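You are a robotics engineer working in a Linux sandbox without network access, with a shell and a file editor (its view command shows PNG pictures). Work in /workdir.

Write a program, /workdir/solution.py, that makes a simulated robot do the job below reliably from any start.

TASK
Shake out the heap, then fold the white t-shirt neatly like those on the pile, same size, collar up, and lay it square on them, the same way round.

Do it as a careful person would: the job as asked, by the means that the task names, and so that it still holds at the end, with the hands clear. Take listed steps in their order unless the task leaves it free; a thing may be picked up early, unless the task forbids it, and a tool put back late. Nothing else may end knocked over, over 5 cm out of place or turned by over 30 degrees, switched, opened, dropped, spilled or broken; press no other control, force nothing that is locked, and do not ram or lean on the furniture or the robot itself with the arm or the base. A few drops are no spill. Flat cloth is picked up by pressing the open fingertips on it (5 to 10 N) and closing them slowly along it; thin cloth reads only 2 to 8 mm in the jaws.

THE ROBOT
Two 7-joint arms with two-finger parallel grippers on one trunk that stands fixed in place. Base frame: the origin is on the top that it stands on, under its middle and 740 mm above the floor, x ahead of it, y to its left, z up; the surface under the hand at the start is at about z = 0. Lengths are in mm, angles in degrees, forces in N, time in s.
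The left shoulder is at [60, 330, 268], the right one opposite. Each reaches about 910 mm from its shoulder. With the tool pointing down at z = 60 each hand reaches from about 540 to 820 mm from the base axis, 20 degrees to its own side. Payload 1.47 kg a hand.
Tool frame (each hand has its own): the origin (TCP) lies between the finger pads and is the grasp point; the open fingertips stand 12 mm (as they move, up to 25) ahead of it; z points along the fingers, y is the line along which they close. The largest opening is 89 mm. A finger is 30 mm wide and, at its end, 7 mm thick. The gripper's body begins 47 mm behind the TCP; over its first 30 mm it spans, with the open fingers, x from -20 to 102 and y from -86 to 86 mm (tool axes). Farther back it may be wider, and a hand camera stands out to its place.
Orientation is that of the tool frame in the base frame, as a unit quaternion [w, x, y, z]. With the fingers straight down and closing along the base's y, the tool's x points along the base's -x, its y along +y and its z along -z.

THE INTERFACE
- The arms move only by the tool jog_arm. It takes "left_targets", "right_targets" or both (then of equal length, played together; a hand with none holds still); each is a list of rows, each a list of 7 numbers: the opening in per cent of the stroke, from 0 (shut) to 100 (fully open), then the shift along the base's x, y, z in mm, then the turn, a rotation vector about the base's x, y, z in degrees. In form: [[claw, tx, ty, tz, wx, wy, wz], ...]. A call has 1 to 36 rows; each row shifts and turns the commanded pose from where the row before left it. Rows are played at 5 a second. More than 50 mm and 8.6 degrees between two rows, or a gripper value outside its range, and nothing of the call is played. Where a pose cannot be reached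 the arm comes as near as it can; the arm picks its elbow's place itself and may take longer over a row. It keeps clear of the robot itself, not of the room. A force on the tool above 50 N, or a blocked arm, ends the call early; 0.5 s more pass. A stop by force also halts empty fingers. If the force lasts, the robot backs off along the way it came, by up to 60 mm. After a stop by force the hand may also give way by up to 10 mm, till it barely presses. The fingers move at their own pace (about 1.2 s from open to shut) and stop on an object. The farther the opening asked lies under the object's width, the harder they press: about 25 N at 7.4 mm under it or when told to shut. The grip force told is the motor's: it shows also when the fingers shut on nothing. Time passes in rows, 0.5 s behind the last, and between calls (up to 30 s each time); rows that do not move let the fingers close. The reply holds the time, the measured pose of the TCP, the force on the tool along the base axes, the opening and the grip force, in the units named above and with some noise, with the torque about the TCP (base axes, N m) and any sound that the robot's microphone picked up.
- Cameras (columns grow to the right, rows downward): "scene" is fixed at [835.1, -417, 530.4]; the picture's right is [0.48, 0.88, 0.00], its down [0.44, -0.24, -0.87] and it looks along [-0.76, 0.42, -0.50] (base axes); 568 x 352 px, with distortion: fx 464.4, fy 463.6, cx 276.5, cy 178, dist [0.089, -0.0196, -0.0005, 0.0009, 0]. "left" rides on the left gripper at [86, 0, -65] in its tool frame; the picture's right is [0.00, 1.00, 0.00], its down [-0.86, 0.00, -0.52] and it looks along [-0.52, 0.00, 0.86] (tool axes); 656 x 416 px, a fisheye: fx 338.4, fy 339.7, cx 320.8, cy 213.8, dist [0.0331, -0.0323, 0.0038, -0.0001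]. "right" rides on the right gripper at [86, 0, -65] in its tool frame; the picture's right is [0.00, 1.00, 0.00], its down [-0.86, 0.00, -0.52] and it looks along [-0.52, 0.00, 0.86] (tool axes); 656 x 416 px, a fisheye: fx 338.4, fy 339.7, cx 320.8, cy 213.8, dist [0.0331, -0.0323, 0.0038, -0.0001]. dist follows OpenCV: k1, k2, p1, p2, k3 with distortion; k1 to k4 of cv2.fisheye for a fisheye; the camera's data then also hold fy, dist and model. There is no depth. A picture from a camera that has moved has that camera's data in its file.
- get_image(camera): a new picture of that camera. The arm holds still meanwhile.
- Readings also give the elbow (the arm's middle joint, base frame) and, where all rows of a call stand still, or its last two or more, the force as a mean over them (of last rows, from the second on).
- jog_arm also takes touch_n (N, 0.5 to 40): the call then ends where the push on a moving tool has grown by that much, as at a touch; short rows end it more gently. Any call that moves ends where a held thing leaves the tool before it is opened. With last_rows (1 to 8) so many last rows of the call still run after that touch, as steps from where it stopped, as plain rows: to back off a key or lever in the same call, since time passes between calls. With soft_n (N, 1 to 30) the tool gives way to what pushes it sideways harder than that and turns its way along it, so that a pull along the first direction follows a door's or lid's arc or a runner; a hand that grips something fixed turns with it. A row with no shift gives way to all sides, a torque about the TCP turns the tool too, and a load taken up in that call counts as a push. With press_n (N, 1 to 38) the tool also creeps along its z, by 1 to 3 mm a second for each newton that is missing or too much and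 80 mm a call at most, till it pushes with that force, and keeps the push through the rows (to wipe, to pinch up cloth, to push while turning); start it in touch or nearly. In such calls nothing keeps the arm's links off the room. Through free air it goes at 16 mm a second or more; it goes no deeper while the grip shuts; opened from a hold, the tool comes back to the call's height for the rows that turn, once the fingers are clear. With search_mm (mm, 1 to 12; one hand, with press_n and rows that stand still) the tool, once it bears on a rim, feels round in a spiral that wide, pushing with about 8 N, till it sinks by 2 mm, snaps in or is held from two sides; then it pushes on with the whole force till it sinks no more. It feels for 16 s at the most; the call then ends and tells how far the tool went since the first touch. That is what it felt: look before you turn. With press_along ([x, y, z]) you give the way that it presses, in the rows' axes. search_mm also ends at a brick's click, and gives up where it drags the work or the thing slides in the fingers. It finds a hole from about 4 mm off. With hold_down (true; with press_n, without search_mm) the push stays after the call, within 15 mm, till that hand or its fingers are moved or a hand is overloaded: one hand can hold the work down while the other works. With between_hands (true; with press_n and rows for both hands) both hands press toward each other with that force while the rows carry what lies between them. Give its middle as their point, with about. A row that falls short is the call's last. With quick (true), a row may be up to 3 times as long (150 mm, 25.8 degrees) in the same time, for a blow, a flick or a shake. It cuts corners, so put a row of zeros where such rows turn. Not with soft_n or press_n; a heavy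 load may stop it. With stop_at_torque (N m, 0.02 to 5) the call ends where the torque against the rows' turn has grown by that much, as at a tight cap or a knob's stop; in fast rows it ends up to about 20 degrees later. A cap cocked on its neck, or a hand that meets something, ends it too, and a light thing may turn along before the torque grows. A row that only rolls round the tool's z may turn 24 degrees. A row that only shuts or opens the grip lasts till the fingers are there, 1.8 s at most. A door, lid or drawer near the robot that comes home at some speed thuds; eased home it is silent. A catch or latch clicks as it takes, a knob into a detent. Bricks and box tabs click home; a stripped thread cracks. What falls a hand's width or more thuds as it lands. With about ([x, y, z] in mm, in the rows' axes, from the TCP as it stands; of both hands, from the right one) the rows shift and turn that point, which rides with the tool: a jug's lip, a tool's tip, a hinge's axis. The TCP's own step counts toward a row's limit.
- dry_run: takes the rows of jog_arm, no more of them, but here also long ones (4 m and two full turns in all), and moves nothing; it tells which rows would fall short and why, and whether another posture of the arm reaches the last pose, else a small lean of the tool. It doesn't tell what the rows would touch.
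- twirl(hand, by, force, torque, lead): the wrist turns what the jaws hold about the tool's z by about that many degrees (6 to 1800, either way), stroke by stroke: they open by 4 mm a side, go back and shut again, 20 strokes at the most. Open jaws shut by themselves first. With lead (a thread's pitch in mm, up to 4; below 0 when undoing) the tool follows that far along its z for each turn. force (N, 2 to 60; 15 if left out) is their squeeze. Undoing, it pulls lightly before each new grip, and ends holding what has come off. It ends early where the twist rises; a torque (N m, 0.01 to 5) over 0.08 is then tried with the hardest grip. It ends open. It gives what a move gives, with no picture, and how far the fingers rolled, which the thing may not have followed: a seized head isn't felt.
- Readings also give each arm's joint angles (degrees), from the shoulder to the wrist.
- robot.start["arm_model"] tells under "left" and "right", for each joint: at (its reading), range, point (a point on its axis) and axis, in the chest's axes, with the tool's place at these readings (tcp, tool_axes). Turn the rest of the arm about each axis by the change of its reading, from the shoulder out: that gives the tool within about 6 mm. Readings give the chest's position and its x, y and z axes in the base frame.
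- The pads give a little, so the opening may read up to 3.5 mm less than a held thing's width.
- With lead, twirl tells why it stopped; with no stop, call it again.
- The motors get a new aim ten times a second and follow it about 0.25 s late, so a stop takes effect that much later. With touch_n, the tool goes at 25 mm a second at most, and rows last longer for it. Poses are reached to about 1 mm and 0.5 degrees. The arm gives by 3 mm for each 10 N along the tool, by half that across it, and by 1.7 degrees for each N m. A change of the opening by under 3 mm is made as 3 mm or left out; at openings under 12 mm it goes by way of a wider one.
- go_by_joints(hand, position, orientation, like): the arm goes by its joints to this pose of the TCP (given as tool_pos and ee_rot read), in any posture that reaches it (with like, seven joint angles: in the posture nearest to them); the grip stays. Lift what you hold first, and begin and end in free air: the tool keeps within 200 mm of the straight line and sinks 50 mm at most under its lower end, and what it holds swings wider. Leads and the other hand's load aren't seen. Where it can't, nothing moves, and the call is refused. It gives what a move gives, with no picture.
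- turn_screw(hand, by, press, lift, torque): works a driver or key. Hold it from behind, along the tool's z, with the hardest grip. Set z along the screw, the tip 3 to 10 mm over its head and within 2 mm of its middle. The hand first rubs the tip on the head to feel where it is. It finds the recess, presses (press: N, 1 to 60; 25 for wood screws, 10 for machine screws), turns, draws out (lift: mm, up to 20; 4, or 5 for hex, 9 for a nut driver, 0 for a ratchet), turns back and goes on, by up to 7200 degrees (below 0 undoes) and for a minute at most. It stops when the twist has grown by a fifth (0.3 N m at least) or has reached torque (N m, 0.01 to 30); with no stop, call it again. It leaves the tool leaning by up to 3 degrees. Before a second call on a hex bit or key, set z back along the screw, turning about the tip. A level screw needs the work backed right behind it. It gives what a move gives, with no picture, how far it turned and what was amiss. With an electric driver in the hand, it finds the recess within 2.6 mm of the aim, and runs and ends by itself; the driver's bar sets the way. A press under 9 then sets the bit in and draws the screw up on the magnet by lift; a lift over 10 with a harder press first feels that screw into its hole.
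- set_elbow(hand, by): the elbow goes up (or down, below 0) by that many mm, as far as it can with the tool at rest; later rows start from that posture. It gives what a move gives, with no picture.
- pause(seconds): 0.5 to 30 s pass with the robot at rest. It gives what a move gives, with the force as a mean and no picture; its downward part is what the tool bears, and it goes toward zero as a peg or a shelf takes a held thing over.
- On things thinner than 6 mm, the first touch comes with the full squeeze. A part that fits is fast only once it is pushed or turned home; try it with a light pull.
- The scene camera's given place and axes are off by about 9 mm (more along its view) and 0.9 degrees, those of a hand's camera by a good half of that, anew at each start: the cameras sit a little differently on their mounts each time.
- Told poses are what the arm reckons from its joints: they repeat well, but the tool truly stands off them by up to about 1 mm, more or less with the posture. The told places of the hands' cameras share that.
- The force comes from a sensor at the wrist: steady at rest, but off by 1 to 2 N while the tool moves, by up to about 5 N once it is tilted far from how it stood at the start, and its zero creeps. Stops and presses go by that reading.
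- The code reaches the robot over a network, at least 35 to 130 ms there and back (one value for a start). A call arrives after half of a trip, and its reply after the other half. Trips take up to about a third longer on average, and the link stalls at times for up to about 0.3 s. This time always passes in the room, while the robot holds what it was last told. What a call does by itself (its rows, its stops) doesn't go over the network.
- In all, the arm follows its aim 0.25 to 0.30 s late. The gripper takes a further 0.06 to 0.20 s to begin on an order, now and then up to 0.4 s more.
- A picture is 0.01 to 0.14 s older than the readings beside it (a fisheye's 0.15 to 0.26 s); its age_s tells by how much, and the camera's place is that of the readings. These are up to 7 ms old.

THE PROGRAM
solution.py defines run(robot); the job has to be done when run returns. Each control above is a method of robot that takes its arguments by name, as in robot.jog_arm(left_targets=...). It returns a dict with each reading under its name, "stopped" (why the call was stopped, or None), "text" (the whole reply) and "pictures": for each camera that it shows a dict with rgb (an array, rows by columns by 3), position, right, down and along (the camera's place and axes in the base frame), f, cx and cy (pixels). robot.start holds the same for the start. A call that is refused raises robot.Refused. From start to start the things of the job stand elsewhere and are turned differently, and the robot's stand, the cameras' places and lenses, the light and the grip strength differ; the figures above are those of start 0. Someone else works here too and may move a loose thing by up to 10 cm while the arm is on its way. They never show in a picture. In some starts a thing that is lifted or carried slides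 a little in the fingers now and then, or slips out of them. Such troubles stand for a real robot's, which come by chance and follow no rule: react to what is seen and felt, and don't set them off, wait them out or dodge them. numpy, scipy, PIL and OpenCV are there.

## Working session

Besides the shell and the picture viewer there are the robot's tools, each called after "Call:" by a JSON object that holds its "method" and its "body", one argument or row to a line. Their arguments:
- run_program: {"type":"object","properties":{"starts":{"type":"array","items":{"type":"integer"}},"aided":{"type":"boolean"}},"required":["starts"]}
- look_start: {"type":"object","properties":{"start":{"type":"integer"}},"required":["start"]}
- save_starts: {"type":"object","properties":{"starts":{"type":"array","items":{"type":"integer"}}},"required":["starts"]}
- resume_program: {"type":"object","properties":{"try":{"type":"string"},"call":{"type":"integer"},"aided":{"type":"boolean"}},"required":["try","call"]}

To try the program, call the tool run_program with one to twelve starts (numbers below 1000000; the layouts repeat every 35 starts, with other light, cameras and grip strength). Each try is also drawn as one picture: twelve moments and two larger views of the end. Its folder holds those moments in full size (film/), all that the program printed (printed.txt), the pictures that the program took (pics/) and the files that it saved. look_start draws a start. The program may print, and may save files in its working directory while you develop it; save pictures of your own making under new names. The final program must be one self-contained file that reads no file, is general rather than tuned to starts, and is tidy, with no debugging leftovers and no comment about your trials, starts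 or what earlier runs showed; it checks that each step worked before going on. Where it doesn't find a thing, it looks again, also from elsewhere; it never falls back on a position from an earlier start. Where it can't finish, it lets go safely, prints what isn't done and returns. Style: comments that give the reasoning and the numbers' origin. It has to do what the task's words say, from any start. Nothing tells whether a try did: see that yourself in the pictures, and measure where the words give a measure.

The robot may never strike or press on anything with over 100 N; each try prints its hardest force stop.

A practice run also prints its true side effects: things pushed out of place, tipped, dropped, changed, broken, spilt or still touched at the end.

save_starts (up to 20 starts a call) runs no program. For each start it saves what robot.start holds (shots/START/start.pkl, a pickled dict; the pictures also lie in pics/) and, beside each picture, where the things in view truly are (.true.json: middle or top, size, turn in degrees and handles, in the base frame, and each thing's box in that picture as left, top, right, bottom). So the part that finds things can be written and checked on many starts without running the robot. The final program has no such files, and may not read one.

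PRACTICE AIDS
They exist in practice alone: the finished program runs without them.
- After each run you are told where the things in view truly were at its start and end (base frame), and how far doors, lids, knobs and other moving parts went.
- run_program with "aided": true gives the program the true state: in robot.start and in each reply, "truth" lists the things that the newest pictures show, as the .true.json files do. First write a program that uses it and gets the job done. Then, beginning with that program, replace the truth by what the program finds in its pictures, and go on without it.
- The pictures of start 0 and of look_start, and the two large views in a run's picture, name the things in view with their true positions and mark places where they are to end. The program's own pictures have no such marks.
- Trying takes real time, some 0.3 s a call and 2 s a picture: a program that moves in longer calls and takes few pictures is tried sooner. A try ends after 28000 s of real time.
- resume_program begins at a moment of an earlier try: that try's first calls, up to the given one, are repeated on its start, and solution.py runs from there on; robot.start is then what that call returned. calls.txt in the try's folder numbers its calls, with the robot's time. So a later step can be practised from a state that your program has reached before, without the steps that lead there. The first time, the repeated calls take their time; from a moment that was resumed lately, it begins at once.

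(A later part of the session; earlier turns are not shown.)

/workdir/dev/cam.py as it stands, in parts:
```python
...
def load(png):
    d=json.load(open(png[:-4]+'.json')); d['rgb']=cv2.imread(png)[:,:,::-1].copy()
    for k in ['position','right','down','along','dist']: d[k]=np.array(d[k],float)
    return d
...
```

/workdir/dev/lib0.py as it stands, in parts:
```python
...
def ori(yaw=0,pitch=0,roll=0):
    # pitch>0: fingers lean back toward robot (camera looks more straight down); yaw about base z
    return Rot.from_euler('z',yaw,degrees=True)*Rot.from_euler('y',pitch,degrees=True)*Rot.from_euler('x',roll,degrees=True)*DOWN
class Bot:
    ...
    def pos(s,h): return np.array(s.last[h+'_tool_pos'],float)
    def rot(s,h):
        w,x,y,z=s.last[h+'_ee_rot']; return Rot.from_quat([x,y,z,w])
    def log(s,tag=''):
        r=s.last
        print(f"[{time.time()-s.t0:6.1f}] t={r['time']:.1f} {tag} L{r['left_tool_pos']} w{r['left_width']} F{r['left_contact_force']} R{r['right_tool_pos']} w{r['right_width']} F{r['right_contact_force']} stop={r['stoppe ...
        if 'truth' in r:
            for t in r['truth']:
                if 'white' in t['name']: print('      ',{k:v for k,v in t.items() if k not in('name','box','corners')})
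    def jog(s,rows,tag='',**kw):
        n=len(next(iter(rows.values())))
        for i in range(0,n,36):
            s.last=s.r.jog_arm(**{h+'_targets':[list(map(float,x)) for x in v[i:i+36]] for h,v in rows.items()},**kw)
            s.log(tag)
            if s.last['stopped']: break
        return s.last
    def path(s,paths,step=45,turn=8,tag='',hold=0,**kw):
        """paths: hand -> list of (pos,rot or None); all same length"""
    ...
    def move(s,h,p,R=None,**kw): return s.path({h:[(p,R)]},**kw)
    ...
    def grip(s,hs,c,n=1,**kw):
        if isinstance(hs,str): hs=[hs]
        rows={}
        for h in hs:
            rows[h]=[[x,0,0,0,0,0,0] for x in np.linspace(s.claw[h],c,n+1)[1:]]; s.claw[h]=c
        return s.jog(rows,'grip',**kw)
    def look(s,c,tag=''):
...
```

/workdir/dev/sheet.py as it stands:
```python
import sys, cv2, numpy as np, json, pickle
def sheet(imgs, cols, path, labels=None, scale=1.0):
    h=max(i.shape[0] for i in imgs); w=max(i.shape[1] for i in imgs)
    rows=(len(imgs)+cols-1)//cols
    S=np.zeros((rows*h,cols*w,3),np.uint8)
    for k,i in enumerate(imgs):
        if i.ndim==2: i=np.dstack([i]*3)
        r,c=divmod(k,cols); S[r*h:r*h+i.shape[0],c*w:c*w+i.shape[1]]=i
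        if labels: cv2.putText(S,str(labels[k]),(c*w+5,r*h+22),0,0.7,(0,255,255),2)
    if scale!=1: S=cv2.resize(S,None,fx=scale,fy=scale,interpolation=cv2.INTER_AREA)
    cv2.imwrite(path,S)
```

View /workdir/runs/004_start10/film.png

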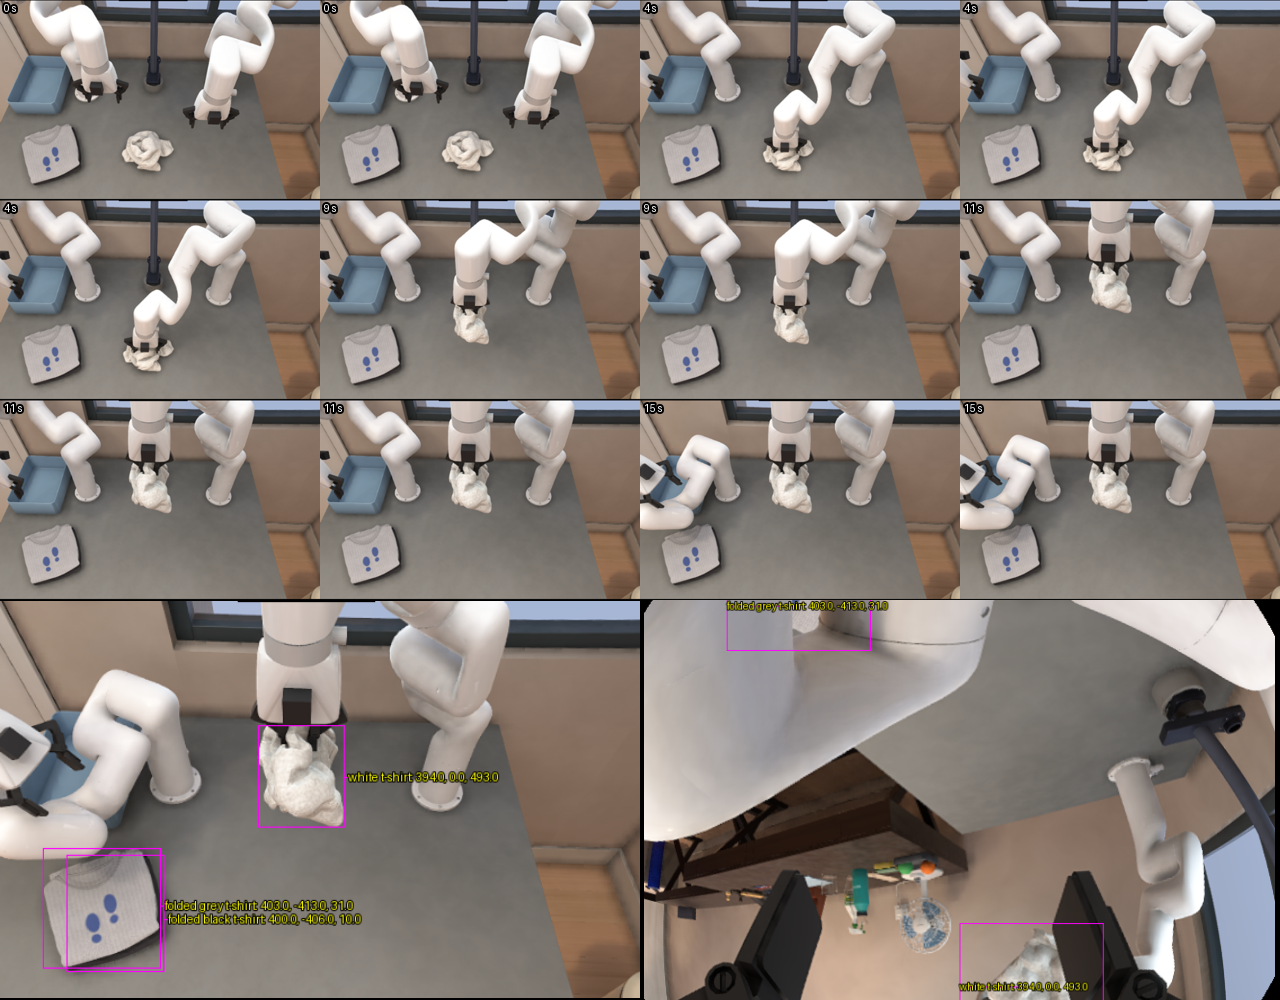

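```bash
cd /workdir; which gcc g++ cc clang tcc rustc go; python3 -c "
import importlib
for m in ['numba','torch','sklearn','matplotlib','mujoco','skimage','cffi']:
    try: importlib.import_module(m); print(m,'ok')
    except Exception as e: print(m,'no')
"
cat > dev/kin.py <<'E'
import numpy as np, pickle
from scipy.spatial.transform import Rotation as Rot
class Arm:
    def __init__(s,m,chest=(0,0,268)):
        s.at=np.array(m['at']); s.rng=np.array(m['range']); s.pt=np.array(m['point'])+chest; s.ax=np.array(m['axis']); s.ax/=np.linalg.norm(s.ax,axis=1)[:,None]
        s.tcp=np.array(m['tcp'])+chest; s.R=np.array(m['tool_axes']).T
    def fk(s,q):
        R=np.eye(3); t=np.zeros(3); P=[];A=[]
        for i in range(7):
            P.append(R@s.pt[i]+t); A.append(R@s.ax[i])
            Ri=Rot.from_rotvec(s.ax[i]*np.radians(q[i]-s.at[i])).as_matrix()
            t=t+R@(s.pt[i]-Ri@s.pt[i]); R=R@Ri
        return R@s.tcp+t,R@s.R,np.array(P),np.array(A)
    def ik(s,p,Rt,q0,it=60):
        q=np.array(q0,float)
        for k in range(it):
            x,R,P,A=s.fk(q)
            e=np.r_[p-x,200*Rot.from_matrix(Rt@R.T).as_rotvec()]
            if np.linalg.norm(e)<0.5: break
            J=np.vstack([np.cross(A,x-P).T,200*A.T])
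            dq=np.degrees(J.T@np.linalg.solve(J@J.T+400*np.eye(6),e))
            dq*=min(1,15/np.abs(dq).max())
            q=np.clip(q+dq,s.rng[:,0],s.rng[:,1])
        return q,np.linalg.norm(e)
E
python3 - <<'E'
import sys; sys.path.insert(0,'dev')
from kin import *; from lib0 import ori
np.set_printoptions(precision=1,suppress=True,linewidth=150)
d=pickle.load(open('shots/0/start.pkl','rb'))
for h in ['left','right']:
    a=Arm(d['arm_model'][h])
    x,R,P,A=a.fk(np.zeros(7)); print(h,x,R,P,A,sep='\n')
a=Arm(d['arm_model']['left'])
for lean in [0,15,31,45,60,75,90]:
    out=[]
    for r in [200,300,400,500,600,700,800]:
        q=[0,0,0,90,0,90-lean,0]; zs=[]
        for z in range(0,1100,25):
            q2,e=a.ik(np.array([60+r,330,z]),ori(180,lean).as_matrix(),q)
            if e<1: zs.append(z); q=q2
        out.append((r,min(zs),max(zs)) if zs else None)
    print(lean,out)
E
```

```text
numba no
torch no
sklearn no
matplotlib no
mujoco ok
skimage no
cffi no
left
[ -41.   330.  1150.4]
[[-1.  0.  0.]
 [-0. -1. -0.]
 [ 0. -0.  1.]]
[[  60.   330.   268. ]
 [  60.   330.   268. ]
 [  60.   330.   561. ]
 [ 112.5  330.   561. ]
 [  35.   330.   903.5]
 [  35.   330.   903.5]
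 [ -41.   330.  1000.6]]
[[ 0.  0. -1.]
 [ 0.  1.  0.]
 [-0. -0. -1.]
 [-0.  1. -0.]
 [-0.  0. -1.]
 [-0.  1.  0.]
 [-0.  0. -1.]]
right
[ -40.9 -330.  1150.3]
[[-1.  0. -0.]
 [-0. -1. -0.]
 [-0. -0.  1.]]
[[  60.  -330.   268. ]
 [  60.  -330.   268. ]
 [  60.1 -330.   561. ]
 [ 112.6 -330.   561. ]
 [  35.1 -330.1  903.5]
 [  35.1 -330.1  903.5]
 [ -40.9 -330.1 1000.5]]
[[ 0.  0.  1.]
 [-0.  1.  0.]
 [-0.  0.  1.]
 [-0.  1.  0.]
 [-0. -0.  1.]
 [-0.  1.  0.]
 [-0. -0.  1.]]
0 [(200, 75, 650), (300, 0, 625), (400, 0, 575), (500, 0, 500), (600, 0, 400), (700, 0, 200), None]
15 [(200, 175, 675), (300, 0, 675), (400, 0, 625), (500, 0, 575), (600, 0, 500), (700, 0, 375), None]
31 [(200, 250, 725), (300, 0, 725), (400, 0, 700), (500, 0, 650), (600, 0, 600), (700, 0, 500), (800, 0, 325)]
45 [(200, 325, 775), (300, 0, 775), (400, 0, 750), (500, 0, 725), (600, 0, 675), (700, 0, 575), (800, 0, 450)]
60 [(200, 400, 850), (300, 350, 850), (400, 0, 825), (500, 0, 800), (600, 0, 750), (700, 0, 675), (800, 0, 550)]
75 [(200, 475, 925), (300, 425, 925), (400, 175, 900), (500, 25, 875), (600, 0, 825), (700, 0, 750), (800, 0, 625)]
90 [(200, 525, 975), (300, 475, 975), (400, 275, 975), (500, 225, 925), (600, 0, 875), (700, 0, 800), (800, 25, 675)]which: no gcc in (/usr/local/sbin:/usr/local/bin:/usr/sbin:/usr/bin:/sbin:/bin)
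which: no g++ in (/usr/local/sbin:/usr/local/bin:/usr/sbin:/usr/bin:/sbin:/bin)
which: no cc in (/usr/local/sbin:/usr/local/bin:/usr/sbin:/usr/bin:/sbin:/bin)
which: no clang in (/usr/local/sbin:/usr/local/bin:/usr/sbin:/usr/bin:/sbin:/bin)
which: no tcc in (/usr/local/sbin:/usr/local/bin:/usr/sbin:/usr/bin:/sbin:/bin)
which: no rustc in (/usr/local/sbin:/usr/local/bin:/usr/sbin:/usr/bin:/sbin:/bin)
which: no go in (/usr/local/sbin:/usr/local/bin:/usr/sbin:/usr/bin:/sbin:/bin)
```

```bash
cd /workdir; cat >> dev/lib0.py <<'E'
SH={'left':np.array([60,330.]),'right':np.array([60,-330.])}
def heading(h,p): d=np.array(p[:2])-SH[h]; return np.degrees(np.arctan2(d[1],d[0]))
def lean(R,az,ang):
    "lean the fingers toward azimuth az by ang"
    a=np.radians(az); return Rot.from_rotvec(np.array([np.sin(a),-np.cos(a),0])*ang,degrees=True)*R
def yaw_for(h,p,close_az):
    "yaw with closing line along close_az, rel. yaw in the middle range"
    hd=heading(h,p); rel=(close_az-90-hd)%180
    rel=rel+180 if rel<70 else rel
    return hd+rel if h=='left' else hd+((close_az-90-hd)%180-360 if (close_az-90-hd)%180>110 else (close_az-90-hd)%180-180)
def yawpath(b,h,y0,y1,p,R1=None):
    n=max(1,int(np.ceil(abs(y1-y0)/60))); p0=b.pos(h)
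    return [(p0+(np.array(p)-p0)*k/n, ori(y0+(y1-y0)*k/n)) for k in range(1,n+1)]
def white(r): return [t for t in r['truth'] if 'white' in t['name']][0]
E
cat > dev/e2.py <<'E'
def run(robot):
    b=Bot(robot)
    W=white(robot.start); c=np.array(W['centre']); oc=np.array(W['own_corners'])
    k=np.argmax(np.linalg.norm(oc[:,:2]-c[:2],axis=1)); d=oc[k,:2]-c[:2]; d/=np.linalg.norm(d)
    g=oc[k,:2]-15*d; az=np.degrees(np.arctan2(d[1],d[0])); y=yaw_for('left',g,az)
    print('corner',k,g,az,y)
    b.claw['left']=55
    b.move('right',[300,-480,400],ori())
    b.path({'left':yawpath(b,'left',0,y,[*g,200])})
    b.move('left',[*g,32],step=40)
    b.look('left')
    b.jog({'left':[[55,0,0,0,0,0,0]]*3},'press',press_n=7)
    b.grip('left',0,n=8,press_n=7)
    b.look('left')
    hd=heading('left',[400,0])
    b.path({'left':[([*g,150],None),([400,0,500],lean(ori(y),hd,30)),([420,-20,800],lean(ori(y),hd,70))]},step=49)
    b.look('scene')
    b.jog({'left':[[0,0,0,-100,0,0,0],[0,0,0,0,0,0,0],[0,0,0,100,0,0,0],[0,0,0,0,0,0,0]]*2},'shake',quick=True)
    b.look('scene')
    b.path({'left':[([380,-200,600],lean(ori(y),hd,60)),([380,-50,300],lean(ori(y),hd,10)),([380,280,45],ori(y))]},step=49)
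    b.grip('left',60)
    hd=heading('left',[450,0])
    b.path({'left':[([380,280,200],None),([520,0,620],lean(ori(180),0,31))]},step=49)
    b.look('left'); b.look('scene')
E
cat dev/lib0.py dev/e2.py > solution.py
```

```text
(no output)
```

Call:
{"method": "run_program", "body": {
  "starts": [10,19,35,11],
  "aided": true
}}

```text
start 10: the program ran to its end; ended at 38 s after 16 calls; force stops 0; side effects: none; picture: runs/005_start10/film.png
truly, at the start (base frame, mm): white t-shirt middle [386.0, -20.0, 36.0], its own corners (two of the hem, then the upper outer ends) [[399.0, -89.0, 2.0], [369.0, -44.0, 2.0], [384.0, 88.0, 1.0], [463.0, -47.0, 11.0]], the middle of its top edge [393.0, 18.0, 40.0], 16% lying open; folded grey t-shirt middle [403.0, -413.0, 31.0], turned 116.0 degrees; folded black t-shirt middle [400.0, -406.0, 10.0], turned 113.0 degrees
truly, at the end (base frame, mm): white t-shirt middle [355.0, 20.0, 14.0], its own corners (two of the hem, then the upper outer ends) [[286.0, -225.0, 12.0], [384.0, -48.0, 5.0], [378.0, 292.0, 6.0], [444.0, -178.0, 3.0]], the middle of its top edge [427.0, 80.0, 2.0], 45% lying open; folded grey t-shirt middle [403.0, -413.0, 31.0], turned 116.0 degrees; folded black t-shirt middle [400.0, -406.0, 10.0], turned 113.0 degrees
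0.5] R[300.9, -479.7, 400.5] w88.8 F[-0.1, -0.2, 0.0] stop=None
       {'centre': [432.0, -48.0, 504.0], 'top_z': 802.0, 'own_corners': [[393.0, -95.0, 249.0], [462.0, 0.0, 417.0], [438.0, -35.0, 786.0], [493.0, -66.0, 303.0]], 'lies_open': 0.1, 'neck': [497.0, 17.0, 564.0]}
   pic 3 scene 
       {'centre': [431.0, -47.0, 504.0], 'top_z': 803.0, 'own_corners': [[397.0, -93.0, 249.0], [458.0, 0.0, 416.0], [438.0, -35.0, 786.0], [490.0, -64.0, 303.0]], 'lies_open': 0.1, 'neck': [496.0, 17.0, 565.0]}
[  90.1] t=26.7 shake L[419.0, -18.1, 796.7] w5.6 F[0.8, -0.4, 0.3] R[300.9, -479.7, 400.5] w88.8 F[-0.1, 0.0, 0.1] stop=None
       {'centre': [428.0, -43.0, 502.0], 'top_z': 802.0, 'own_corners': [[389.0, -64.0, 245.0], [458.0, -18.0, 415.0], [438.0, -36.0, 785.0], [479.0, -77.0, 299.0]], 'lies_open': 0.1, 'neck': [490.0, 12.0, 561.0]}
   pic 4 scene 
       {'centre': [428.0, -42.0, 502.0], 'top_z': 802.0, 'own_corners': [[387.0, -65.0, 245.0], [459.0, -17.0, 415.0], [439.0, -36.0, 785.0], [475.0, -76.0, 299.0]], 'lies_open': 0.1, 'neck': [492.0, 12.0, 561.0]}
[ 114.4] t=32.0  L[379.3, 280.3, 44.8] w5.6 F[0.1, -0.2, 0.1] R[300.9, -479.7, 400.5] w88.8 F[0.2, -0.2, 0.0] stop=None
       {'centre': [355.0, 21.0, 14.0], 'top_z': 47.0, 'own_corners': [[286.0, -225.0, 12.0], [384.0, -48.0, 5.0], [380.0, 282.0, 17.0], [444.0, -178.0, 3.0]], 'lies_open': 0.44, 'neck': [427.0, 81.0, 2.0]}
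[ 119.4] t=33.6 grip L[378.9, 280.5, 45.2] w52.8 F[-0.1, -0.1, 0.1] R[300.9, -479.7, 400.5] w88.8 F[0.2, -0.3, -0.1] stop=None
       {'centre': [355.0, 20.0, 14.0], 'top_z': 47.0, 'own_corners': [[286.0, -225.0, 12.0], [384.0, -48.0, 5.0], [378.0, 292.0, 6.0], [444.0, -178.0, 3.0]], 'lies_open': 0.45, 'neck': [427.0, 80.0, 2.0]}
[ 122.2] t=37.4  L[514.2, 11.9, 602.3] w52.8 F[0.1, -0.5, -0.3] R[300.8, -479.9, 400.5] w88.8 F[0.1, -0.1, 0.3] stop=None
       {'centre': [355.0, 20.0, 14.0], 'top_z': 47.0, 'own_corners': [[286.0, -225.0, 12.0], [384.0, -48.0, 5.0], [378.0, 292.0, 6.0], [444.0, -178.0, 3.0]], 'lies_open': 0.45, 'neck': [427.0, 80.0, 2.0]}
   pic 5 left 
       {'centre': [355.0, 20.0, 14.0], 'top_z': 47.0, 'own_corners': [[286.0, -225.0, 12.0], [384.0, -48.0, 5.0], [378.0, 292.0, 6.0], [444.0, -178.0, 3.0]], 'lies_open': 0.45, 'neck': [427.0, 80.0, 2.0]}
   pic 6 scene 
       {'centre': [355.0, 20.0, 14.0], 'top_z': 47.0, 'own_corners': [[286.0, -225.0, 12.0], [384.0, -48.0, 5.0], [378.0, 292.0, 6.0], [444.0, -178.0, 3.0]], 'lies_open': 0.45, 'neck': [427.0, 80.0, 2.0]}

start 19: the program ran to its end; ended at 38 s after 16 calls; force stops 0; side effects: none; picture: runs/005_start19/film.png
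truly, at the start (base frame, mm): white t-shirt middle [415.0, -50.0, 37.0], its own corners (two of the hem, then the upper outer ends) [[401.0, 19.0, 2.0], [431.0, -26.0, 2.0], [416.0, -158.0, 1.0], [337.0, -23.0, 11.0]], the middle of its top edge [407.0, -89.0, 40.0], 16% lying open; folded grey t-shirt middle [454.0, -498.0, 31.0], turned 86.0 degrees; folded black t-shirt middle [457.0, -486.0, 10.0], turned 83.0 degrees
truly, at the end (base frame, mm): white t-shirt middle [410.0, 47.0, 15.0], its own corners (two of the hem, then the upper outer ends) [[444.0, -151.0, 9.0], [347.0, -36.0, 16.0], [387.0, 294.0, 21.0], [356.0, -138.0, 2.0]], the middle of its top edge [300.0, 76.0, 2.0], 41% lying open; folded grey t-shirt middle [454.0, -498.0, 31.0], turned 86.0 degrees; folded black t-shirt middle [457.0, -486.0, 10.0], turned 83.0 degrees; washing basket middle [119.0, -615.0, 45.0], turned 2.0 degrees
6] R[299.7, -480.6, 399.5] w88.8 F[0.2, 0.1, 0.1] stop=None
       {'centre': [453.0, -20.0, 547.0], 'top_z': 825.0, 'own_corners': [[495.0, -7.0, 322.0], [425.0, -36.0, 484.0], [437.0, -36.0, 789.0], [433.0, 35.0, 323.0]], 'lies_open': 0.1, 'neck': [415.0, -72.0, 564.0]}
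   pic 3 scene 
       {'centre': [455.0, -26.0, 548.0], 'top_z': 825.0, 'own_corners': [[495.0, -20.0, 323.0], [428.0, -46.0, 485.0], [437.0, -36.0, 790.0], [433.0, 24.0, 323.0]], 'lies_open': 0.1, 'neck': [420.0, -79.0, 566.0]}
[  98.5] t=26.4 shake L[418.1, -19.0, 796.2] w5.6 F[1.2, 1.1, -1.3] R[299.7, -480.7, 399.4] w88.8 F[0.1, 0.1, 0.0] stop=None
       {'centre': [452.0, -28.0, 544.0], 'top_z': 825.0, 'own_corners': [[482.0, -24.0, 315.0], [429.0, -50.0, 481.0], [437.0, -36.0, 790.0], [413.0, 17.0, 318.0]], 'lies_open': 0.09, 'neck': [435.0, -83.0, 564.0]}
   pic 4 scene 
       {'centre': [451.0, -28.0, 544.0], 'top_z': 824.0, 'own_corners': [[486.0, -23.0, 315.0], [428.0, -50.0, 481.0], [437.0, -37.0, 790.0], [412.0, 17.0, 318.0]], 'lies_open': 0.1, 'neck': [428.0, -85.0, 565.0]}
[ 123.1] t=31.7  L[380.1, 279.9, 44.6] w5.2 F[-0.1, -0.2, -0.1] R[299.7, -480.6, 399.5] w88.8 F[0.1, -0.1, 0.1] stop=None
       {'centre': [410.0, 47.0, 16.0], 'top_z': 54.0, 'own_corners': [[444.0, -151.0, 10.0], [347.0, -36.0, 16.0], [383.0, 278.0, 17.0], [356.0, -138.0, 2.0]], 'lies_open': 0.4, 'neck': [300.0, 76.0, 2.0]}
[ 129.7] t=33.4 grip L[380.0, 279.9, 45.0] w53.6 F[-0.3, 0.6, -0.3] R[299.7, -480.6, 399.5] w88.8 F[0.1, 0.0, 0.1] stop=None
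       {'centre': [410.0, 47.0, 15.0], 'top_z': 53.0, 'own_corners': [[444.0, -151.0, 9.0], [347.0, -36.0, 16.0], [387.0, 294.0, 21.0], [356.0, -138.0, 2.0]], 'lies_open': 0.41, 'neck': [300.0, 76.0, 2.0]}
[ 133.8] t=37.2  L[514.3, 10.0, 602.8] w53.6 F[0.1, 0.4, 0.0] R[299.6, -480.8, 399.4] w88.8 F[0.1, 0.1, 0.0] stop=None
       {'centre': [410.0, 47.0, 15.0], 'top_z': 53.0, 'own_corners': [[444.0, -151.0, 9.0], [347.0, -36.0, 16.0], [387.0, 294.0, 21.0], [356.0, -138.0, 2.0]], 'lies_open': 0.41, 'neck': [300.0, 76.0, 2.0]}
   pic 5 left 
       {'centre': [410.0, 47.0, 15.0], 'top_z': 53.0, 'own_corners': [[444.0, -151.0, 9.0], [347.0, -36.0, 16.0], [387.0, 294.0, 21.0], [356.0, -138.0, 2.0]], 'lies_open': 0.41, 'neck': [300.0, 76.0, 2.0]}
   pic 6 scene 
       {'centre': [410.0, 47.0, 15.0], 'top_z': 53.0, 'own_corners': [[444.0, -151.0, 9.0], [347.0, -36.0, 16.0], [387.0, 294.0, 21.0], [356.0, -138.0, 2.0]], 'lies_open': 0.41, 'neck': [300.0, 76.0, 2.0]}

start 35: the program ran to its end; ended at 38 s after 16 calls; force stops 0; side effects: none; picture: runs/005_start35/film.png
truly, at the start (base frame, mm): white t-shirt middle [418.0, -172.0, 37.0], its own corners (two of the hem, then the upper outer ends) [[498.0, -176.0, 1.0], [418.0, -195.0, 1.0], [400.0, -71.0, 1.0], [476.0, -243.0, 3.0]], the middle of its top edge [334.0, -112.0, 2.0], 16% lying open; folded grey t-shirt middle [448.0, -506.0, 31.0], turned 97.0 degrees; folded black t-shirt middle [446.0, -502.0, 10.0], turned 94.0 degrees
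truly, at the end (base frame, mm): white t-shirt middle [363.0, 33.0, 15.0], its own corners (two of the hem, then the upper outer ends) [[383.0, -191.0, 2.0], [343.0, -9.0, 9.0], [383.0, 290.0, 6.0], [326.0, -156.0, 1.0]], the middle of its top edge [427.0, 41.0, 2.0], 36% lying open; folded grey t-shirt middle [448.0, -506.0, 31.0], turned 97.0 degrees; folded black t-shirt middle [446.0, -502.0, 10.0], turned 94.0 degrees
2, -1.0] R[299.7, -479.9, 400.3] w88.8 F[0.1, 0.0, -0.2] stop=None
       {'centre': [430.0, -41.0, 529.0], 'top_z': 801.0, 'own_corners': [[437.0, -59.0, 300.0], [460.0, -6.0, 468.0], [443.0, -34.0, 786.0], [391.0, 7.0, 308.0]], 'lies_open': 0.1, 'neck': [503.0, -64.0, 543.0]}
   pic 3 scene 
       {'centre': [432.0, -48.0, 528.0], 'top_z': 801.0, 'own_corners': [[439.0, -72.0, 300.0], [463.0, -15.0, 467.0], [443.0, -34.0, 786.0], [396.0, -6.0, 306.0]], 'lies_open': 0.1, 'neck': [507.0, -70.0, 544.0]}
[ 106.5] t=25.4 shake L[419.2, -16.9, 796.2] w4.8 F[1.1, 0.1, -1.3] R[299.7, -479.8, 400.3] w88.8 F[0.1, 0.0, -0.1] stop=None
       {'centre': [427.0, -51.0, 530.0], 'top_z': 801.0, 'own_corners': [[427.0, -74.0, 298.0], [456.0, -20.0, 467.0], [442.0, -34.0, 787.0], [385.0, -13.0, 307.0]], 'lies_open': 0.09, 'neck': [507.0, -70.0, 545.0]}
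   pic 4 scene 
       {'centre': [426.0, -51.0, 529.0], 'top_z': 800.0, 'own_corners': [[426.0, -71.0, 297.0], [454.0, -18.0, 466.0], [443.0, -34.0, 787.0], [382.0, -12.0, 307.0]], 'lies_open': 0.1, 'neck': [507.0, -67.0, 544.0]}
[ 134.0] t=31.4  L[380.4, 279.0, 45.8] w4.4 F[-0.1, -0.3, -0.1] R[299.7, -479.9, 400.3] w88.8 F[-0.1, -0.2, -0.1] stop=None
       {'centre': [363.0, 34.0, 15.0], 'top_z': 53.0, 'own_corners': [[383.0, -191.0, 2.0], [343.0, -9.0, 9.0], [386.0, 281.0, 14.0], [326.0, -156.0, 1.0]], 'lies_open': 0.36, 'neck': [427.0, 41.0, 2.0]}
[ 141.3] t=33.8 grip L[380.4, 279.3, 44.6] w53.1 F[0.0, 0.1, -0.2] R[299.7, -479.9, 400.3] w88.8 F[0.0, -0.1, 0.0] stop=None
       {'centre': [363.0, 33.0, 15.0], 'top_z': 53.0, 'own_corners': [[383.0, -191.0, 2.0], [343.0, -9.0, 9.0], [383.0, 290.0, 6.0], [326.0, -156.0, 1.0]], 'lies_open': 0.36, 'neck': [427.0, 41.0, 2.0]}
[ 147.5] t=37.9  L[513.1, 11.8, 602.6] w53.1 F[0.3, -0.1, 0.0] R[299.7, -479.9, 400.3] w88.8 F[-0.2, -0.1, 0.0] stop=None
       {'centre': [363.0, 33.0, 15.0], 'top_z': 53.0, 'own_corners': [[383.0, -191.0, 2.0], [343.0, -9.0, 9.0], [383.0, 290.0, 6.0], [326.0, -156.0, 1.0]], 'lies_open': 0.36, 'neck': [427.0, 41.0, 2.0]}
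   pic 5 left 
       {'centre': [363.0, 33.0, 15.0], 'top_z': 53.0, 'own_corners': [[383.0, -191.0, 2.0], [343.0, -9.0, 9.0], [383.0, 290.0, 6.0], [326.0, -156.0, 1.0]], 'lies_open': 0.36, 'neck': [427.0, 41.0, 2.0]}
   pic 6 scene 
       {'centre': [363.0, 33.0, 15.0], 'top_z': 53.0, 'own_corners': [[383.0, -191.0, 2.0], [343.0, -9.0, 9.0], [383.0, 290.0, 6.0], [326.0, -156.0, 1.0]], 'lies_open': 0.36, 'neck': [427.0, 41.0, 2.0]}

start 11: the program ran to its end; ended at 37 s after 16 calls; force stops 0; side effects: none; picture: runs/005_start11/film.png
truly, at the start (base frame, mm): white t-shirt middle [386.0, -70.0, 36.0], its own corners (two of the hem, then the upper outer ends) [[399.0, -139.0, 2.0], [369.0, -94.0, 2.0], [384.0, 38.0, 1.0], [463.0, -97.0, 11.0]], the middle of its top edge [393.0, -32.0, 40.0], 16% lying open; folded grey t-shirt middle [406.0, -427.0, 31.0], turned 95.0 degrees; folded black t-shirt middle [404.0, -422.0, 10.0], turned 92.0 degrees
truly, at the end (base frame, mm): white t-shirt middle [372.0, 20.0, 15.0], its own corners (two of the hem, then the upper outer ends) [[351.0, -219.0, 8.0], [358.0, -10.0, 2.0], [374.0, 292.0, 5.0], [435.0, -159.0, 5.0]], the middle of its top edge [469.0, 66.0, 2.0], 39% lying open; folded grey t-shirt middle [406.0, -427.0, 31.0], turned 95.0 degrees; folded black t-shirt middle [404.0, -422.0, 10.0], turned 92.0 degrees
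, 0.6, -1.3] R[300.4, -480.0, 399.8] w88.8 F[0.2, 0.2, 0.2] stop=None
       {'centre': [428.0, -46.0, 505.0], 'top_z': 802.0, 'own_corners': [[399.0, -96.0, 256.0], [457.0, 15.0, 418.0], [436.0, -37.0, 786.0], [471.0, -30.0, 304.0]], 'lies_open': 0.12, 'neck': [506.0, -57.0, 563.0]}
   pic 3 scene 
       {'centre': [428.0, -46.0, 506.0], 'top_z': 801.0, 'own_corners': [[402.0, -99.0, 257.0], [451.0, 14.0, 418.0], [436.0, -37.0, 786.0], [470.0, -27.0, 305.0]], 'lies_open': 0.11, 'neck': [507.0, -52.0, 563.0]}
[  91.7] t=26.3 shake L[419.1, -18.0, 796.6] w4.5 F[-0.1, 0.4, -1.1] R[300.4, -480.0, 399.7] w88.8 F[0.3, 0.2, 0.1] stop=None
       {'centre': [427.0, -43.0, 505.0], 'top_z': 802.0, 'own_corners': [[401.0, -75.0, 251.0], [463.0, 4.0, 417.0], [437.0, -36.0, 786.0], [470.0, -36.0, 302.0]], 'lies_open': 0.1, 'neck': [481.0, -84.0, 563.0]}
   pic 4 scene 
       {'centre': [427.0, -43.0, 505.0], 'top_z': 802.0, 'own_corners': [[400.0, -75.0, 250.0], [464.0, 4.0, 417.0], [437.0, -36.0, 786.0], [469.0, -36.0, 301.0]], 'lies_open': 0.1, 'neck': [481.0, -84.0, 562.0]}
[ 116.5] t=31.4  L[379.7, 280.7, 44.6] w4.5 F[0.1, 0.2, 0.5] R[300.4, -480.0, 399.8] w88.8 F[0.2, 0.4, -0.1] stop=None
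       {'centre': [372.0, 21.0, 16.0], 'top_z': 48.0, 'own_corners': [[351.0, -220.0, 8.0], [358.0, -11.0, 2.0], [380.0, 281.0, 17.0], [435.0, -159.0, 6.0]], 'lies_open': 0.38, 'neck': [469.0, 66.0, 2.0]}
[ 122.6] t=32.9 grip L[379.5, 280.0, 45.1] w52.8 F[-0.2, 0.4, 0.5] R[300.4, -480.1, 399.7] w88.8 F[0.3, -0.1, -0.1] stop=None
       {'centre': [372.0, 20.0, 15.0], 'top_z': 48.0, 'own_corners': [[351.0, -219.0, 8.0], [358.0, -10.0, 2.0], [374.0, 292.0, 5.0], [435.0, -159.0, 5.0]], 'lies_open': 0.39, 'neck': [469.0, 66.0, 2.0]}
[ 128.0] t=36.8  L[514.1, 10.1, 602.0] w52.8 F[0.0, 0.6, 0.5] R[300.3, -480.3, 399.7] w88.8 F[0.2, 0.1, 0.1] stop=None
       {'centre': [372.0, 20.0, 15.0], 'top_z': 48.0, 'own_corners': [[351.0, -219.0, 8.0], [358.0, -10.0, 2.0], [374.0, 292.0, 5.0], [435.0, -159.0, 5.0]], 'lies_open': 0.39, 'neck': [469.0, 66.0, 2.0]}
   pic 5 left 
       {'centre': [372.0, 20.0, 15.0], 'top_z': 48.0, 'own_corners': [[351.0, -219.0, 8.0], [358.0, -10.0, 2.0], [374.0, 292.0, 5.0], [435.0, -159.0, 5.0]], 'lies_open': 0.39, 'neck': [469.0, 66.0, 2.0]}
   pic 6 scene 
       {'centre': [372.0, 20.0, 15.0], 'top_z': 48.0, 'own_corners': [[351.0, -219.0, 8.0], [358.0, -10.0, 2.0], [374.0, 292.0, 5.0], [435.0, -159.0, 5.0]], 'lies_open': 0.39, 'neck': [469.0, 66.0, 2.0]}
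```

```bash
cd /workdir; grep -v centre runs/005_start10/printed.txt | cut -c1-120; ls runs/005_start10/pics | grep png | tr '\n' ' '; python3 - <<'E'
import sys,glob; sys.path.insert(0,'dev')
from sheet import *; from cam import *
ims=[]
for s in [10,19,35,11]:
    f=sorted(glob.glob(f'runs/005_start{s}/pics/*_left.png'))
    ims+= [cv2.imread(f[1]),cv2.imread(f[2]),cv2.imread(f[3])]
sheet(ims[:9],3,'out/a.png')
E
```

```text
corner 2 [384.27773016  73.00257136] 91.06091169026423 181.06091169026425
[   1.4] t=3.0  L[422.2, 189.8, 311.2] w88.8 F[0.2, -0.3, -0.1] R[300.9, -479.7, 400.5] w88.8 F[-0.3, -0.1, 0.0] stop=No
[   3.7] t=8.4  L[384.1, 71.7, 200.9] w48.9 F[0.0, -0.2, -0.2] R[300.8, -479.7, 400.5] w88.8 F[-0.2, 0.0, 0.0] stop=None
[   6.9] t=10.0  L[384.4, 73.1, 32.1] w48.9 F[0.1, -0.2, 0.2] R[300.8, -479.7, 400.5] w88.8 F[-0.1, -0.2, 0.1] stop=None
   pic 1 left 
[  13.9] t=11.3 press L[384.2, 72.6, 27.3] w49.1 F[-0.5, -0.1, 5.3] R[300.8, -479.7, 400.5] w88.8 F[0.0, -0.3, -0.2] sto
[  55.7] t=19.7 grip L[385.4, 71.5, 28.8] w6.4 F[-0.2, -1.8, 7.3] R[300.8, -479.7, 400.5] w88.8 F[-0.1, -0.1, 0.0] stop=
   pic 2 left 
[  78.9] t=24.1  L[419.1, -18.1, 796.9] w5.6 F[0.8, -0.1, -0.5] R[300.9, -479.7, 400.5] w88.8 F[-0.1, -0.2, 0.0] stop=No
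   pic 3 scene 
[  90.1] t=26.7 shake L[419.0, -18.1, 796.7] w5.6 F[0.8, -0.4, 0.3] R[300.9, -479.7, 400.5] w88.8 F[-0.1, 0.0, 0.1] stop
   pic 4 scene 
[ 114.4] t=32.0  L[379.3, 280.3, 44.8] w5.6 F[0.1, -0.2, 0.1] R[300.9, -479.7, 400.5] w88.8 F[0.2, -0.2, 0.0] stop=None
[ 119.4] t=33.6 grip L[378.9, 280.5, 45.2] w52.8 F[-0.1, -0.1, 0.1] R[300.9, -479.7, 400.5] w88.8 F[0.2, -0.3, -0.1] sto
[ 122.2] t=37.4  L[514.2, 11.9, 602.3] w52.8 F[0.1, -0.5, -0.3] R[300.8, -479.9, 400.5] w88.8 F[0.1, -0.1, 0.3] stop=Non
   pic 5 left 
   pic 6 scene 
000_left.png 000_right.png 000_scene.png 005_left.png 009_left.png 011_scene.png 013_scene.png 019_left.png 020_scene.png 
```

View /workdir/out/a.png

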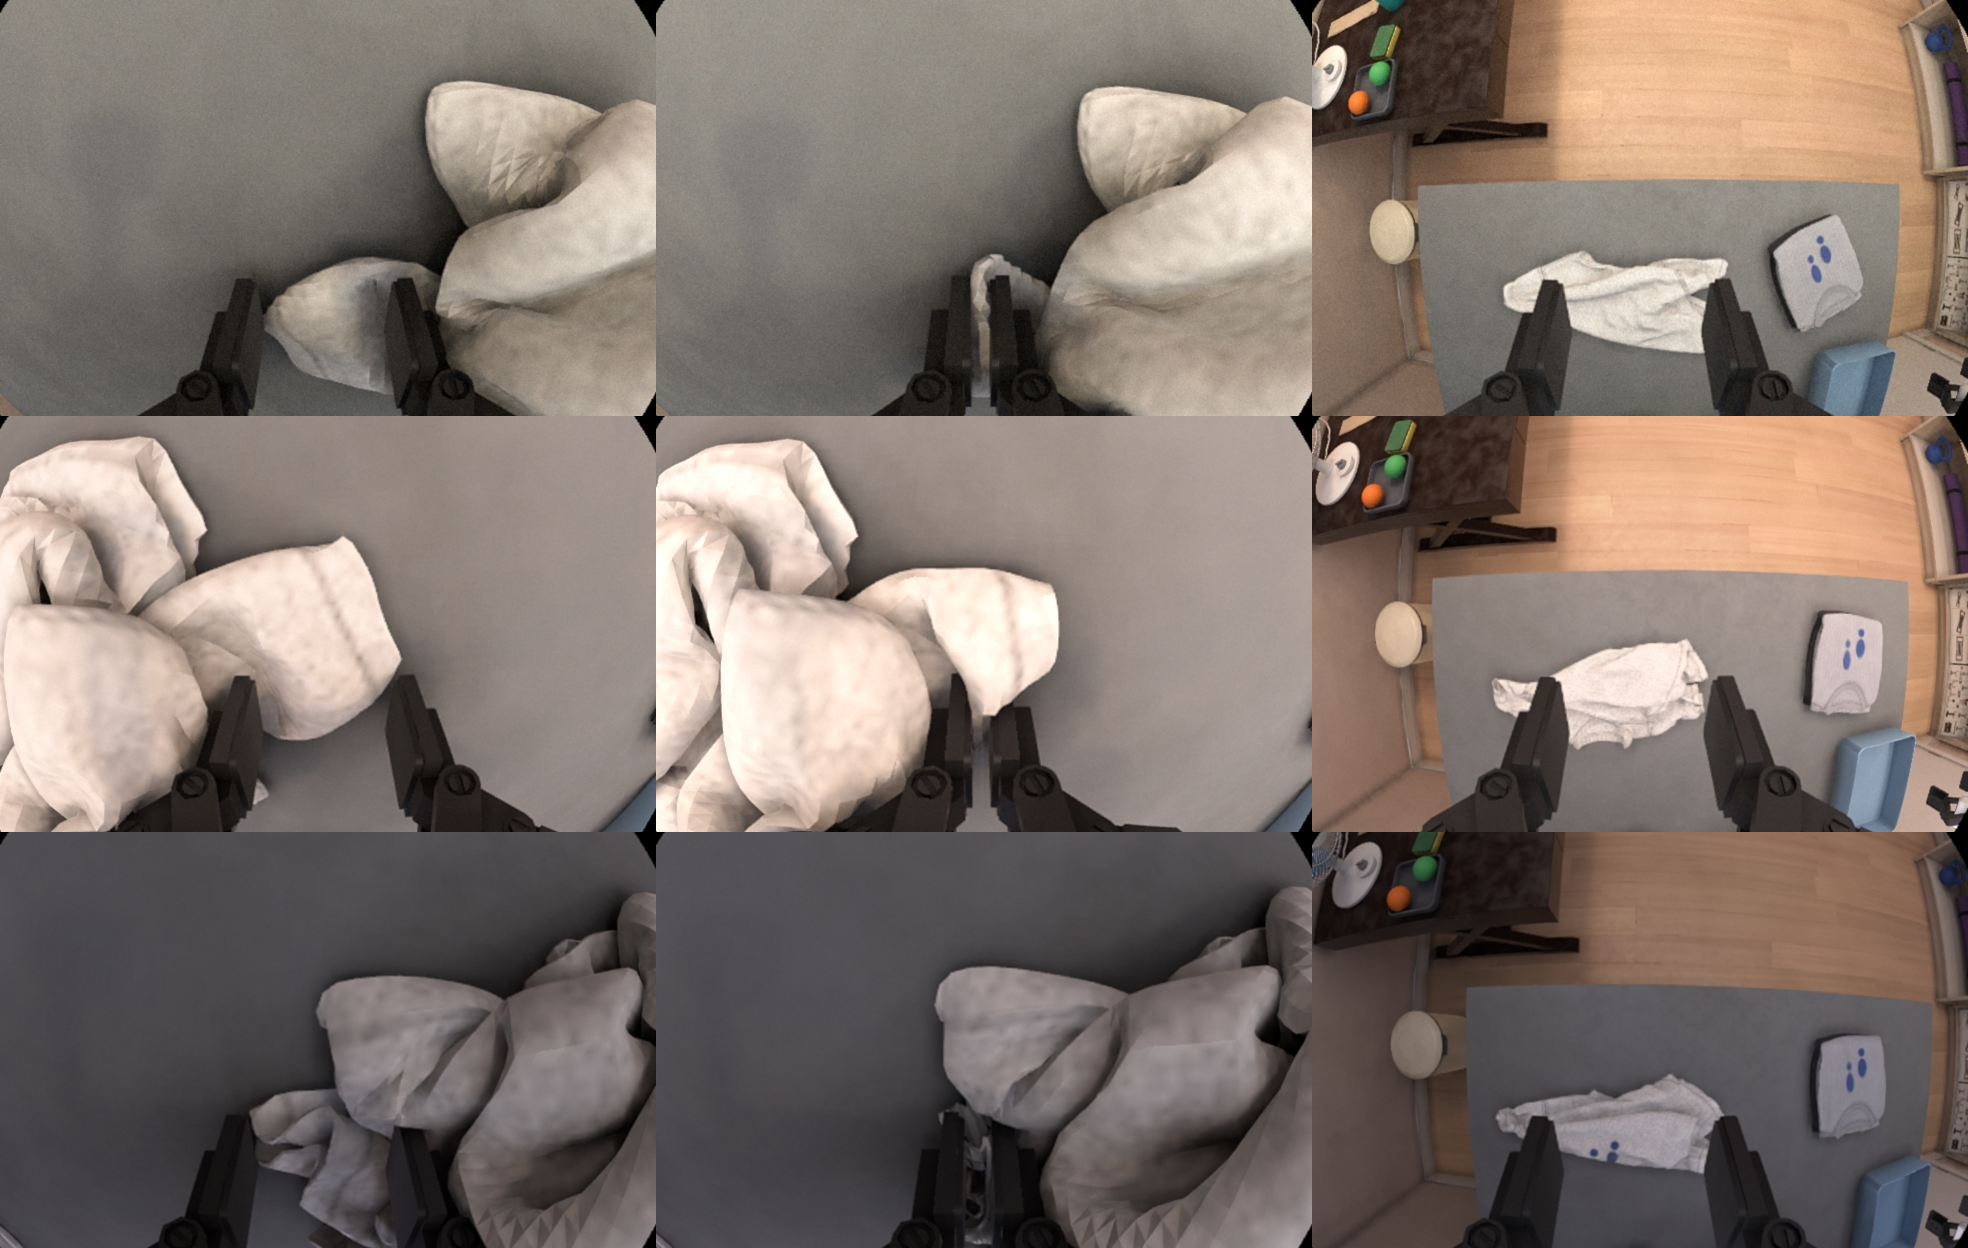

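```bash
cd /workdir
python3 - <<'E'
import sys; sys.path.insert(0,'dev')
from kin import *; from lib0 import ori
np.set_printoptions(precision=0,suppress=True,linewidth=150)
d=pickle.load(open('shots/0/start.pkl','rb'))
a=Arm(d['arm_model']['left'])
for z in [25,150,450]:
  for lean in [0,-20]:
    q=[0,20,0,120,0,50,0]
    for r in [400,300,250,220,200,180,160,140]:
        q,e=a.ik(np.array([60+r,330,z]),ori(180,lean).as_matrix(),q,200)
        if r<=300 : print(z,lean,r,q,round(e,1),a.fk(q)[2][3]-[60,330,0])
E
cat > dev/e3.py <<'E'
def run(robot):
    b=Bot(robot)
    f=open('log.txt','w')
    for h,s in (('left',1),('right',-1)):
        r=robot.go_by_joints(hand=h,position=[380,s*330,400],orientation=[0,1,0,0],like=[0,0,0,90,0,90,0]); b.last=r
        print(h,r[h+'_joint angles'],r['time'],r[h+'_tool_pos'],r[h+'_ee_rot'],file=f)
    def dry(**t):
        rows={}
        for h,pts in t.items():
            p=b.pos(h); R=b.rot(h); rows[h+'_targets']=[]
            for q,R2 in pts:
                rows[h+'_targets'].append([100,*map(float,np.array(q)-p),*map(float,(R2*R.inv()).as_rotvec(degrees=True))]); p=np.array(q); R=R2
        t0=time.time(); r=robot.dry_run(**rows); return r['text']+' %.2f'%(time.time()-t0)
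    for yaw in (180,90,270):
      for z in (25,):
        for r in (260,230,200,170):
            print('near',yaw,z,r,dry(left=[([380,330,z],ori(yaw)),([60+r,330,z],ori(yaw))]),file=f)
    for x in (200,160,130,100):
        print('pole',x,dry(left=[([380,0,25],ori(150)),([x,0,25],ori(90))]),file=f)
    for g in (240,200,170,140,110,80):
        print('side by side, jaws along x, cams out',g,dry(left=[([380,330,25],ori(90)),([400,g/2,25],ori(90))],right=[([380,-330,25],ori(-90)),([400,-g/2,25],ori(-90))]),file=f)
        print('side by side, jaws along y',g,dry(left=[([380,330,25],ori(180)),([400,g/2,25],ori(180))],right=[([380,-330,25],ori(180)),([400,-g/2,25],ori(180))]),file=f)
        print('side by side, jaws along x, cams in',g,dry(left=[([380,330,25],ori(270)),([400,g/2,25],ori(270))],right=[([380,-330,25],ori(-270)),([400,-g/2,25],ori(-270))]),file=f)
    for y in (0,100,200,300):
      for xn,xf in ((200,560),(260,560),(300,500)):
        print('tandem right near',y,xn,xf,dry(left=[([xf,330,25],ori(180)),([xf,y,25],ori(180))],right=[([380,-330,25],ori(-90)),([xn,y,25],ori(-90))]),file=f)
        print('tandem right near',-y,xn,xf,dry(left=[([xf,330,25],ori(180)),([xf,-y,25],ori(180))],right=[([380,-330,25],ori(-90)),([xn,-y,25],ori(-90))]),file=f)
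E
cat dev/lib0.py dev/e3.py > solution.py
```

```text
25 0 300 [  0.  -4.  -0. 164.  -0.  21.   0.] 0.0 [ 30.   0. 564.]
25 0 250 [ -0. -14.  -0. 173.  -0.  21.   0.] 0.1 [-19.   0. 565.]
25 0 220 [ -0. -21.  -0. 179.  -0.  22.   0.] 0.1 [-56.   0. 560.]
25 0 200 [ -0. -27.   0. 181.  -0.  24.   0.] 21.9 [-88.   0. 553.]
25 0 180 [ -0. -37.   0. 181.   0.  30.  -0.] 69.9 [-136.   -0.  533.]
25 0 160 [ -0. -60.   2. 181.   3.  47.  -1.] 131.1 [-228.   -3.  460.]
25 0 140 [   0. -116.    0.  181.    0.  100.    0.] 166.5 [-286.    0.  187.]
25 -20 300 [  0.   7.  -0. 146.   0.  47.   0.] 0.0 [ 88.   0. 552.]
25 -20 250 [  0.  -1.  -0. 156.  -0.  45.   0.] 0.0 [ 49.   0. 562.]
25 -20 220 [  0.  -6.  -0. 162.  -0.  44.   0.] 0.0 [ 24.   0. 565.]
25 -20 200 [  0.  -9.  -0. 166.  -0.  44.   0.] 0.0 [  5.   0. 566.]
25 -20 180 [  0. -13.  -0. 169.  -0.  44.   0.] 0.0 [-16.   0. 565.]
25 -20 160 [ -0. -18.  -0. 173.  -0.  44.   0.] 0.0 [-39.   0. 563.]
25 -20 140 [ -0. -23.  -0. 177.  -0.  46.   0.] 0.1 [-64.   0. 559.]
150 0 300 [ -0. -28.  -0. 157.  -0.  51.   0.] 0.0 [-91.   0. 551.]
150 0 250 [ -0. -41.   0. 165.  -0.  56.   0.] 0.1 [-154.    0.  523.]
150 0 220 [ -0. -51.   0. 170.  -0.  61.   0.] 0.1 [-193.    0.  494.]
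150 0 200 [ -0. -58.   0. 172.  -0.  65.   0.] 0.0 [-220.    0.  469.]
150 0 180 [ -0. -65.   0. 175.  -0.  71.   0.] 0.1 [-245.    0.  438.]
150 0 160 [ -0. -74.   0. 177.  -0.  77.   0.] 0.1 [-267.    0.  400.]
150 0 140 [ -0. -83.   0. 179.   0.  84.   0.] 0.1 [-285.    0.  355.]
150 -20 300 [  0. -10.  -0. 140.   0.  71.   0.] 0.0 [ -1.   0. 566.]
150 -20 250 [ -0. -20.   0. 149.   0.  71.   0.] 0.0 [-53.   0. 561.]
150 -20 220 [ -0. -27.   0. 154.   0.  73.   0.] 0.0 [-87.   0. 553.]
150 -20 200 [ -0. -32.   0. 158.   0.  74.   0.] 0.0 [-111.    0.  544.]
150 -20 180 [ -0. -37.   0. 161.   0.  76.   0.] 0.0 [-135.    0.  533.]
150 -20 160 [ -0. -43.   0. 164.   0.  79.   0.] 0.0 [-160.    0.  519.]
150 -20 140 [ -0. -49.   0. 167.   0.  82.   0.] 0.0 [-186.    0.  501.]
450 0 300 [  0. -29.   0. 107.   0. 102.   0.] 0.0 [-95.   0. 550.]
450 0 250 [  0. -37.   0. 112.   0. 105.   0.] 0.0 [-136.    0.  533.]
450 0 220 [ -0. -42.   0. 115.   0. 108.   0.] 0.0 [-159.    0.  520.]
450 0 200 [ -0. -46.   0. 116.   0. 109.   0.] 0.0 [-173.    0.  510.]
450 0 180 [ -0. -49.   0. 118.   0. 111.   0.] 0.5 [-187.    0.  500.]
450 0 160 [ -0. -52.   0. 119.   0. 113.   0.] 0.5 [-199.    0.  489.]
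450 0 140 [ -0. -55.   0. 120.   0. 116.   0.] 0.5 [-211.    0.  478.]
450 -20 300 [  0. -12.   0.  91.   0. 121.   0.] 0.1 [ -8.   0. 566.]
450 -20 250 [  0. -21.   0.  99.   0. 122.   0.] 0.1 [-56.   0. 560.]
450 -20 220 [  0. -26.   0. 103.   0. 123.   0.] 0.0 [-83.   0. 554.]
450 -20 200 [  0. -30.   0. 105.   0. 124.   0.] 0.0 [-100.    0.  548.]
450 -20 180 [  0. -33.   0. 108.   0. 125.   0.] 0.0 [-116.    0.  542.]
450 -20 160 [ -0. -37.   0. 110.   0. 127.   0.] 0.0 [-132.    0.  535.]
450 -20 140 [ -0. -40.   0. 112.   0. 128.   0.] 0.5 [-148.    0.  527.]
```

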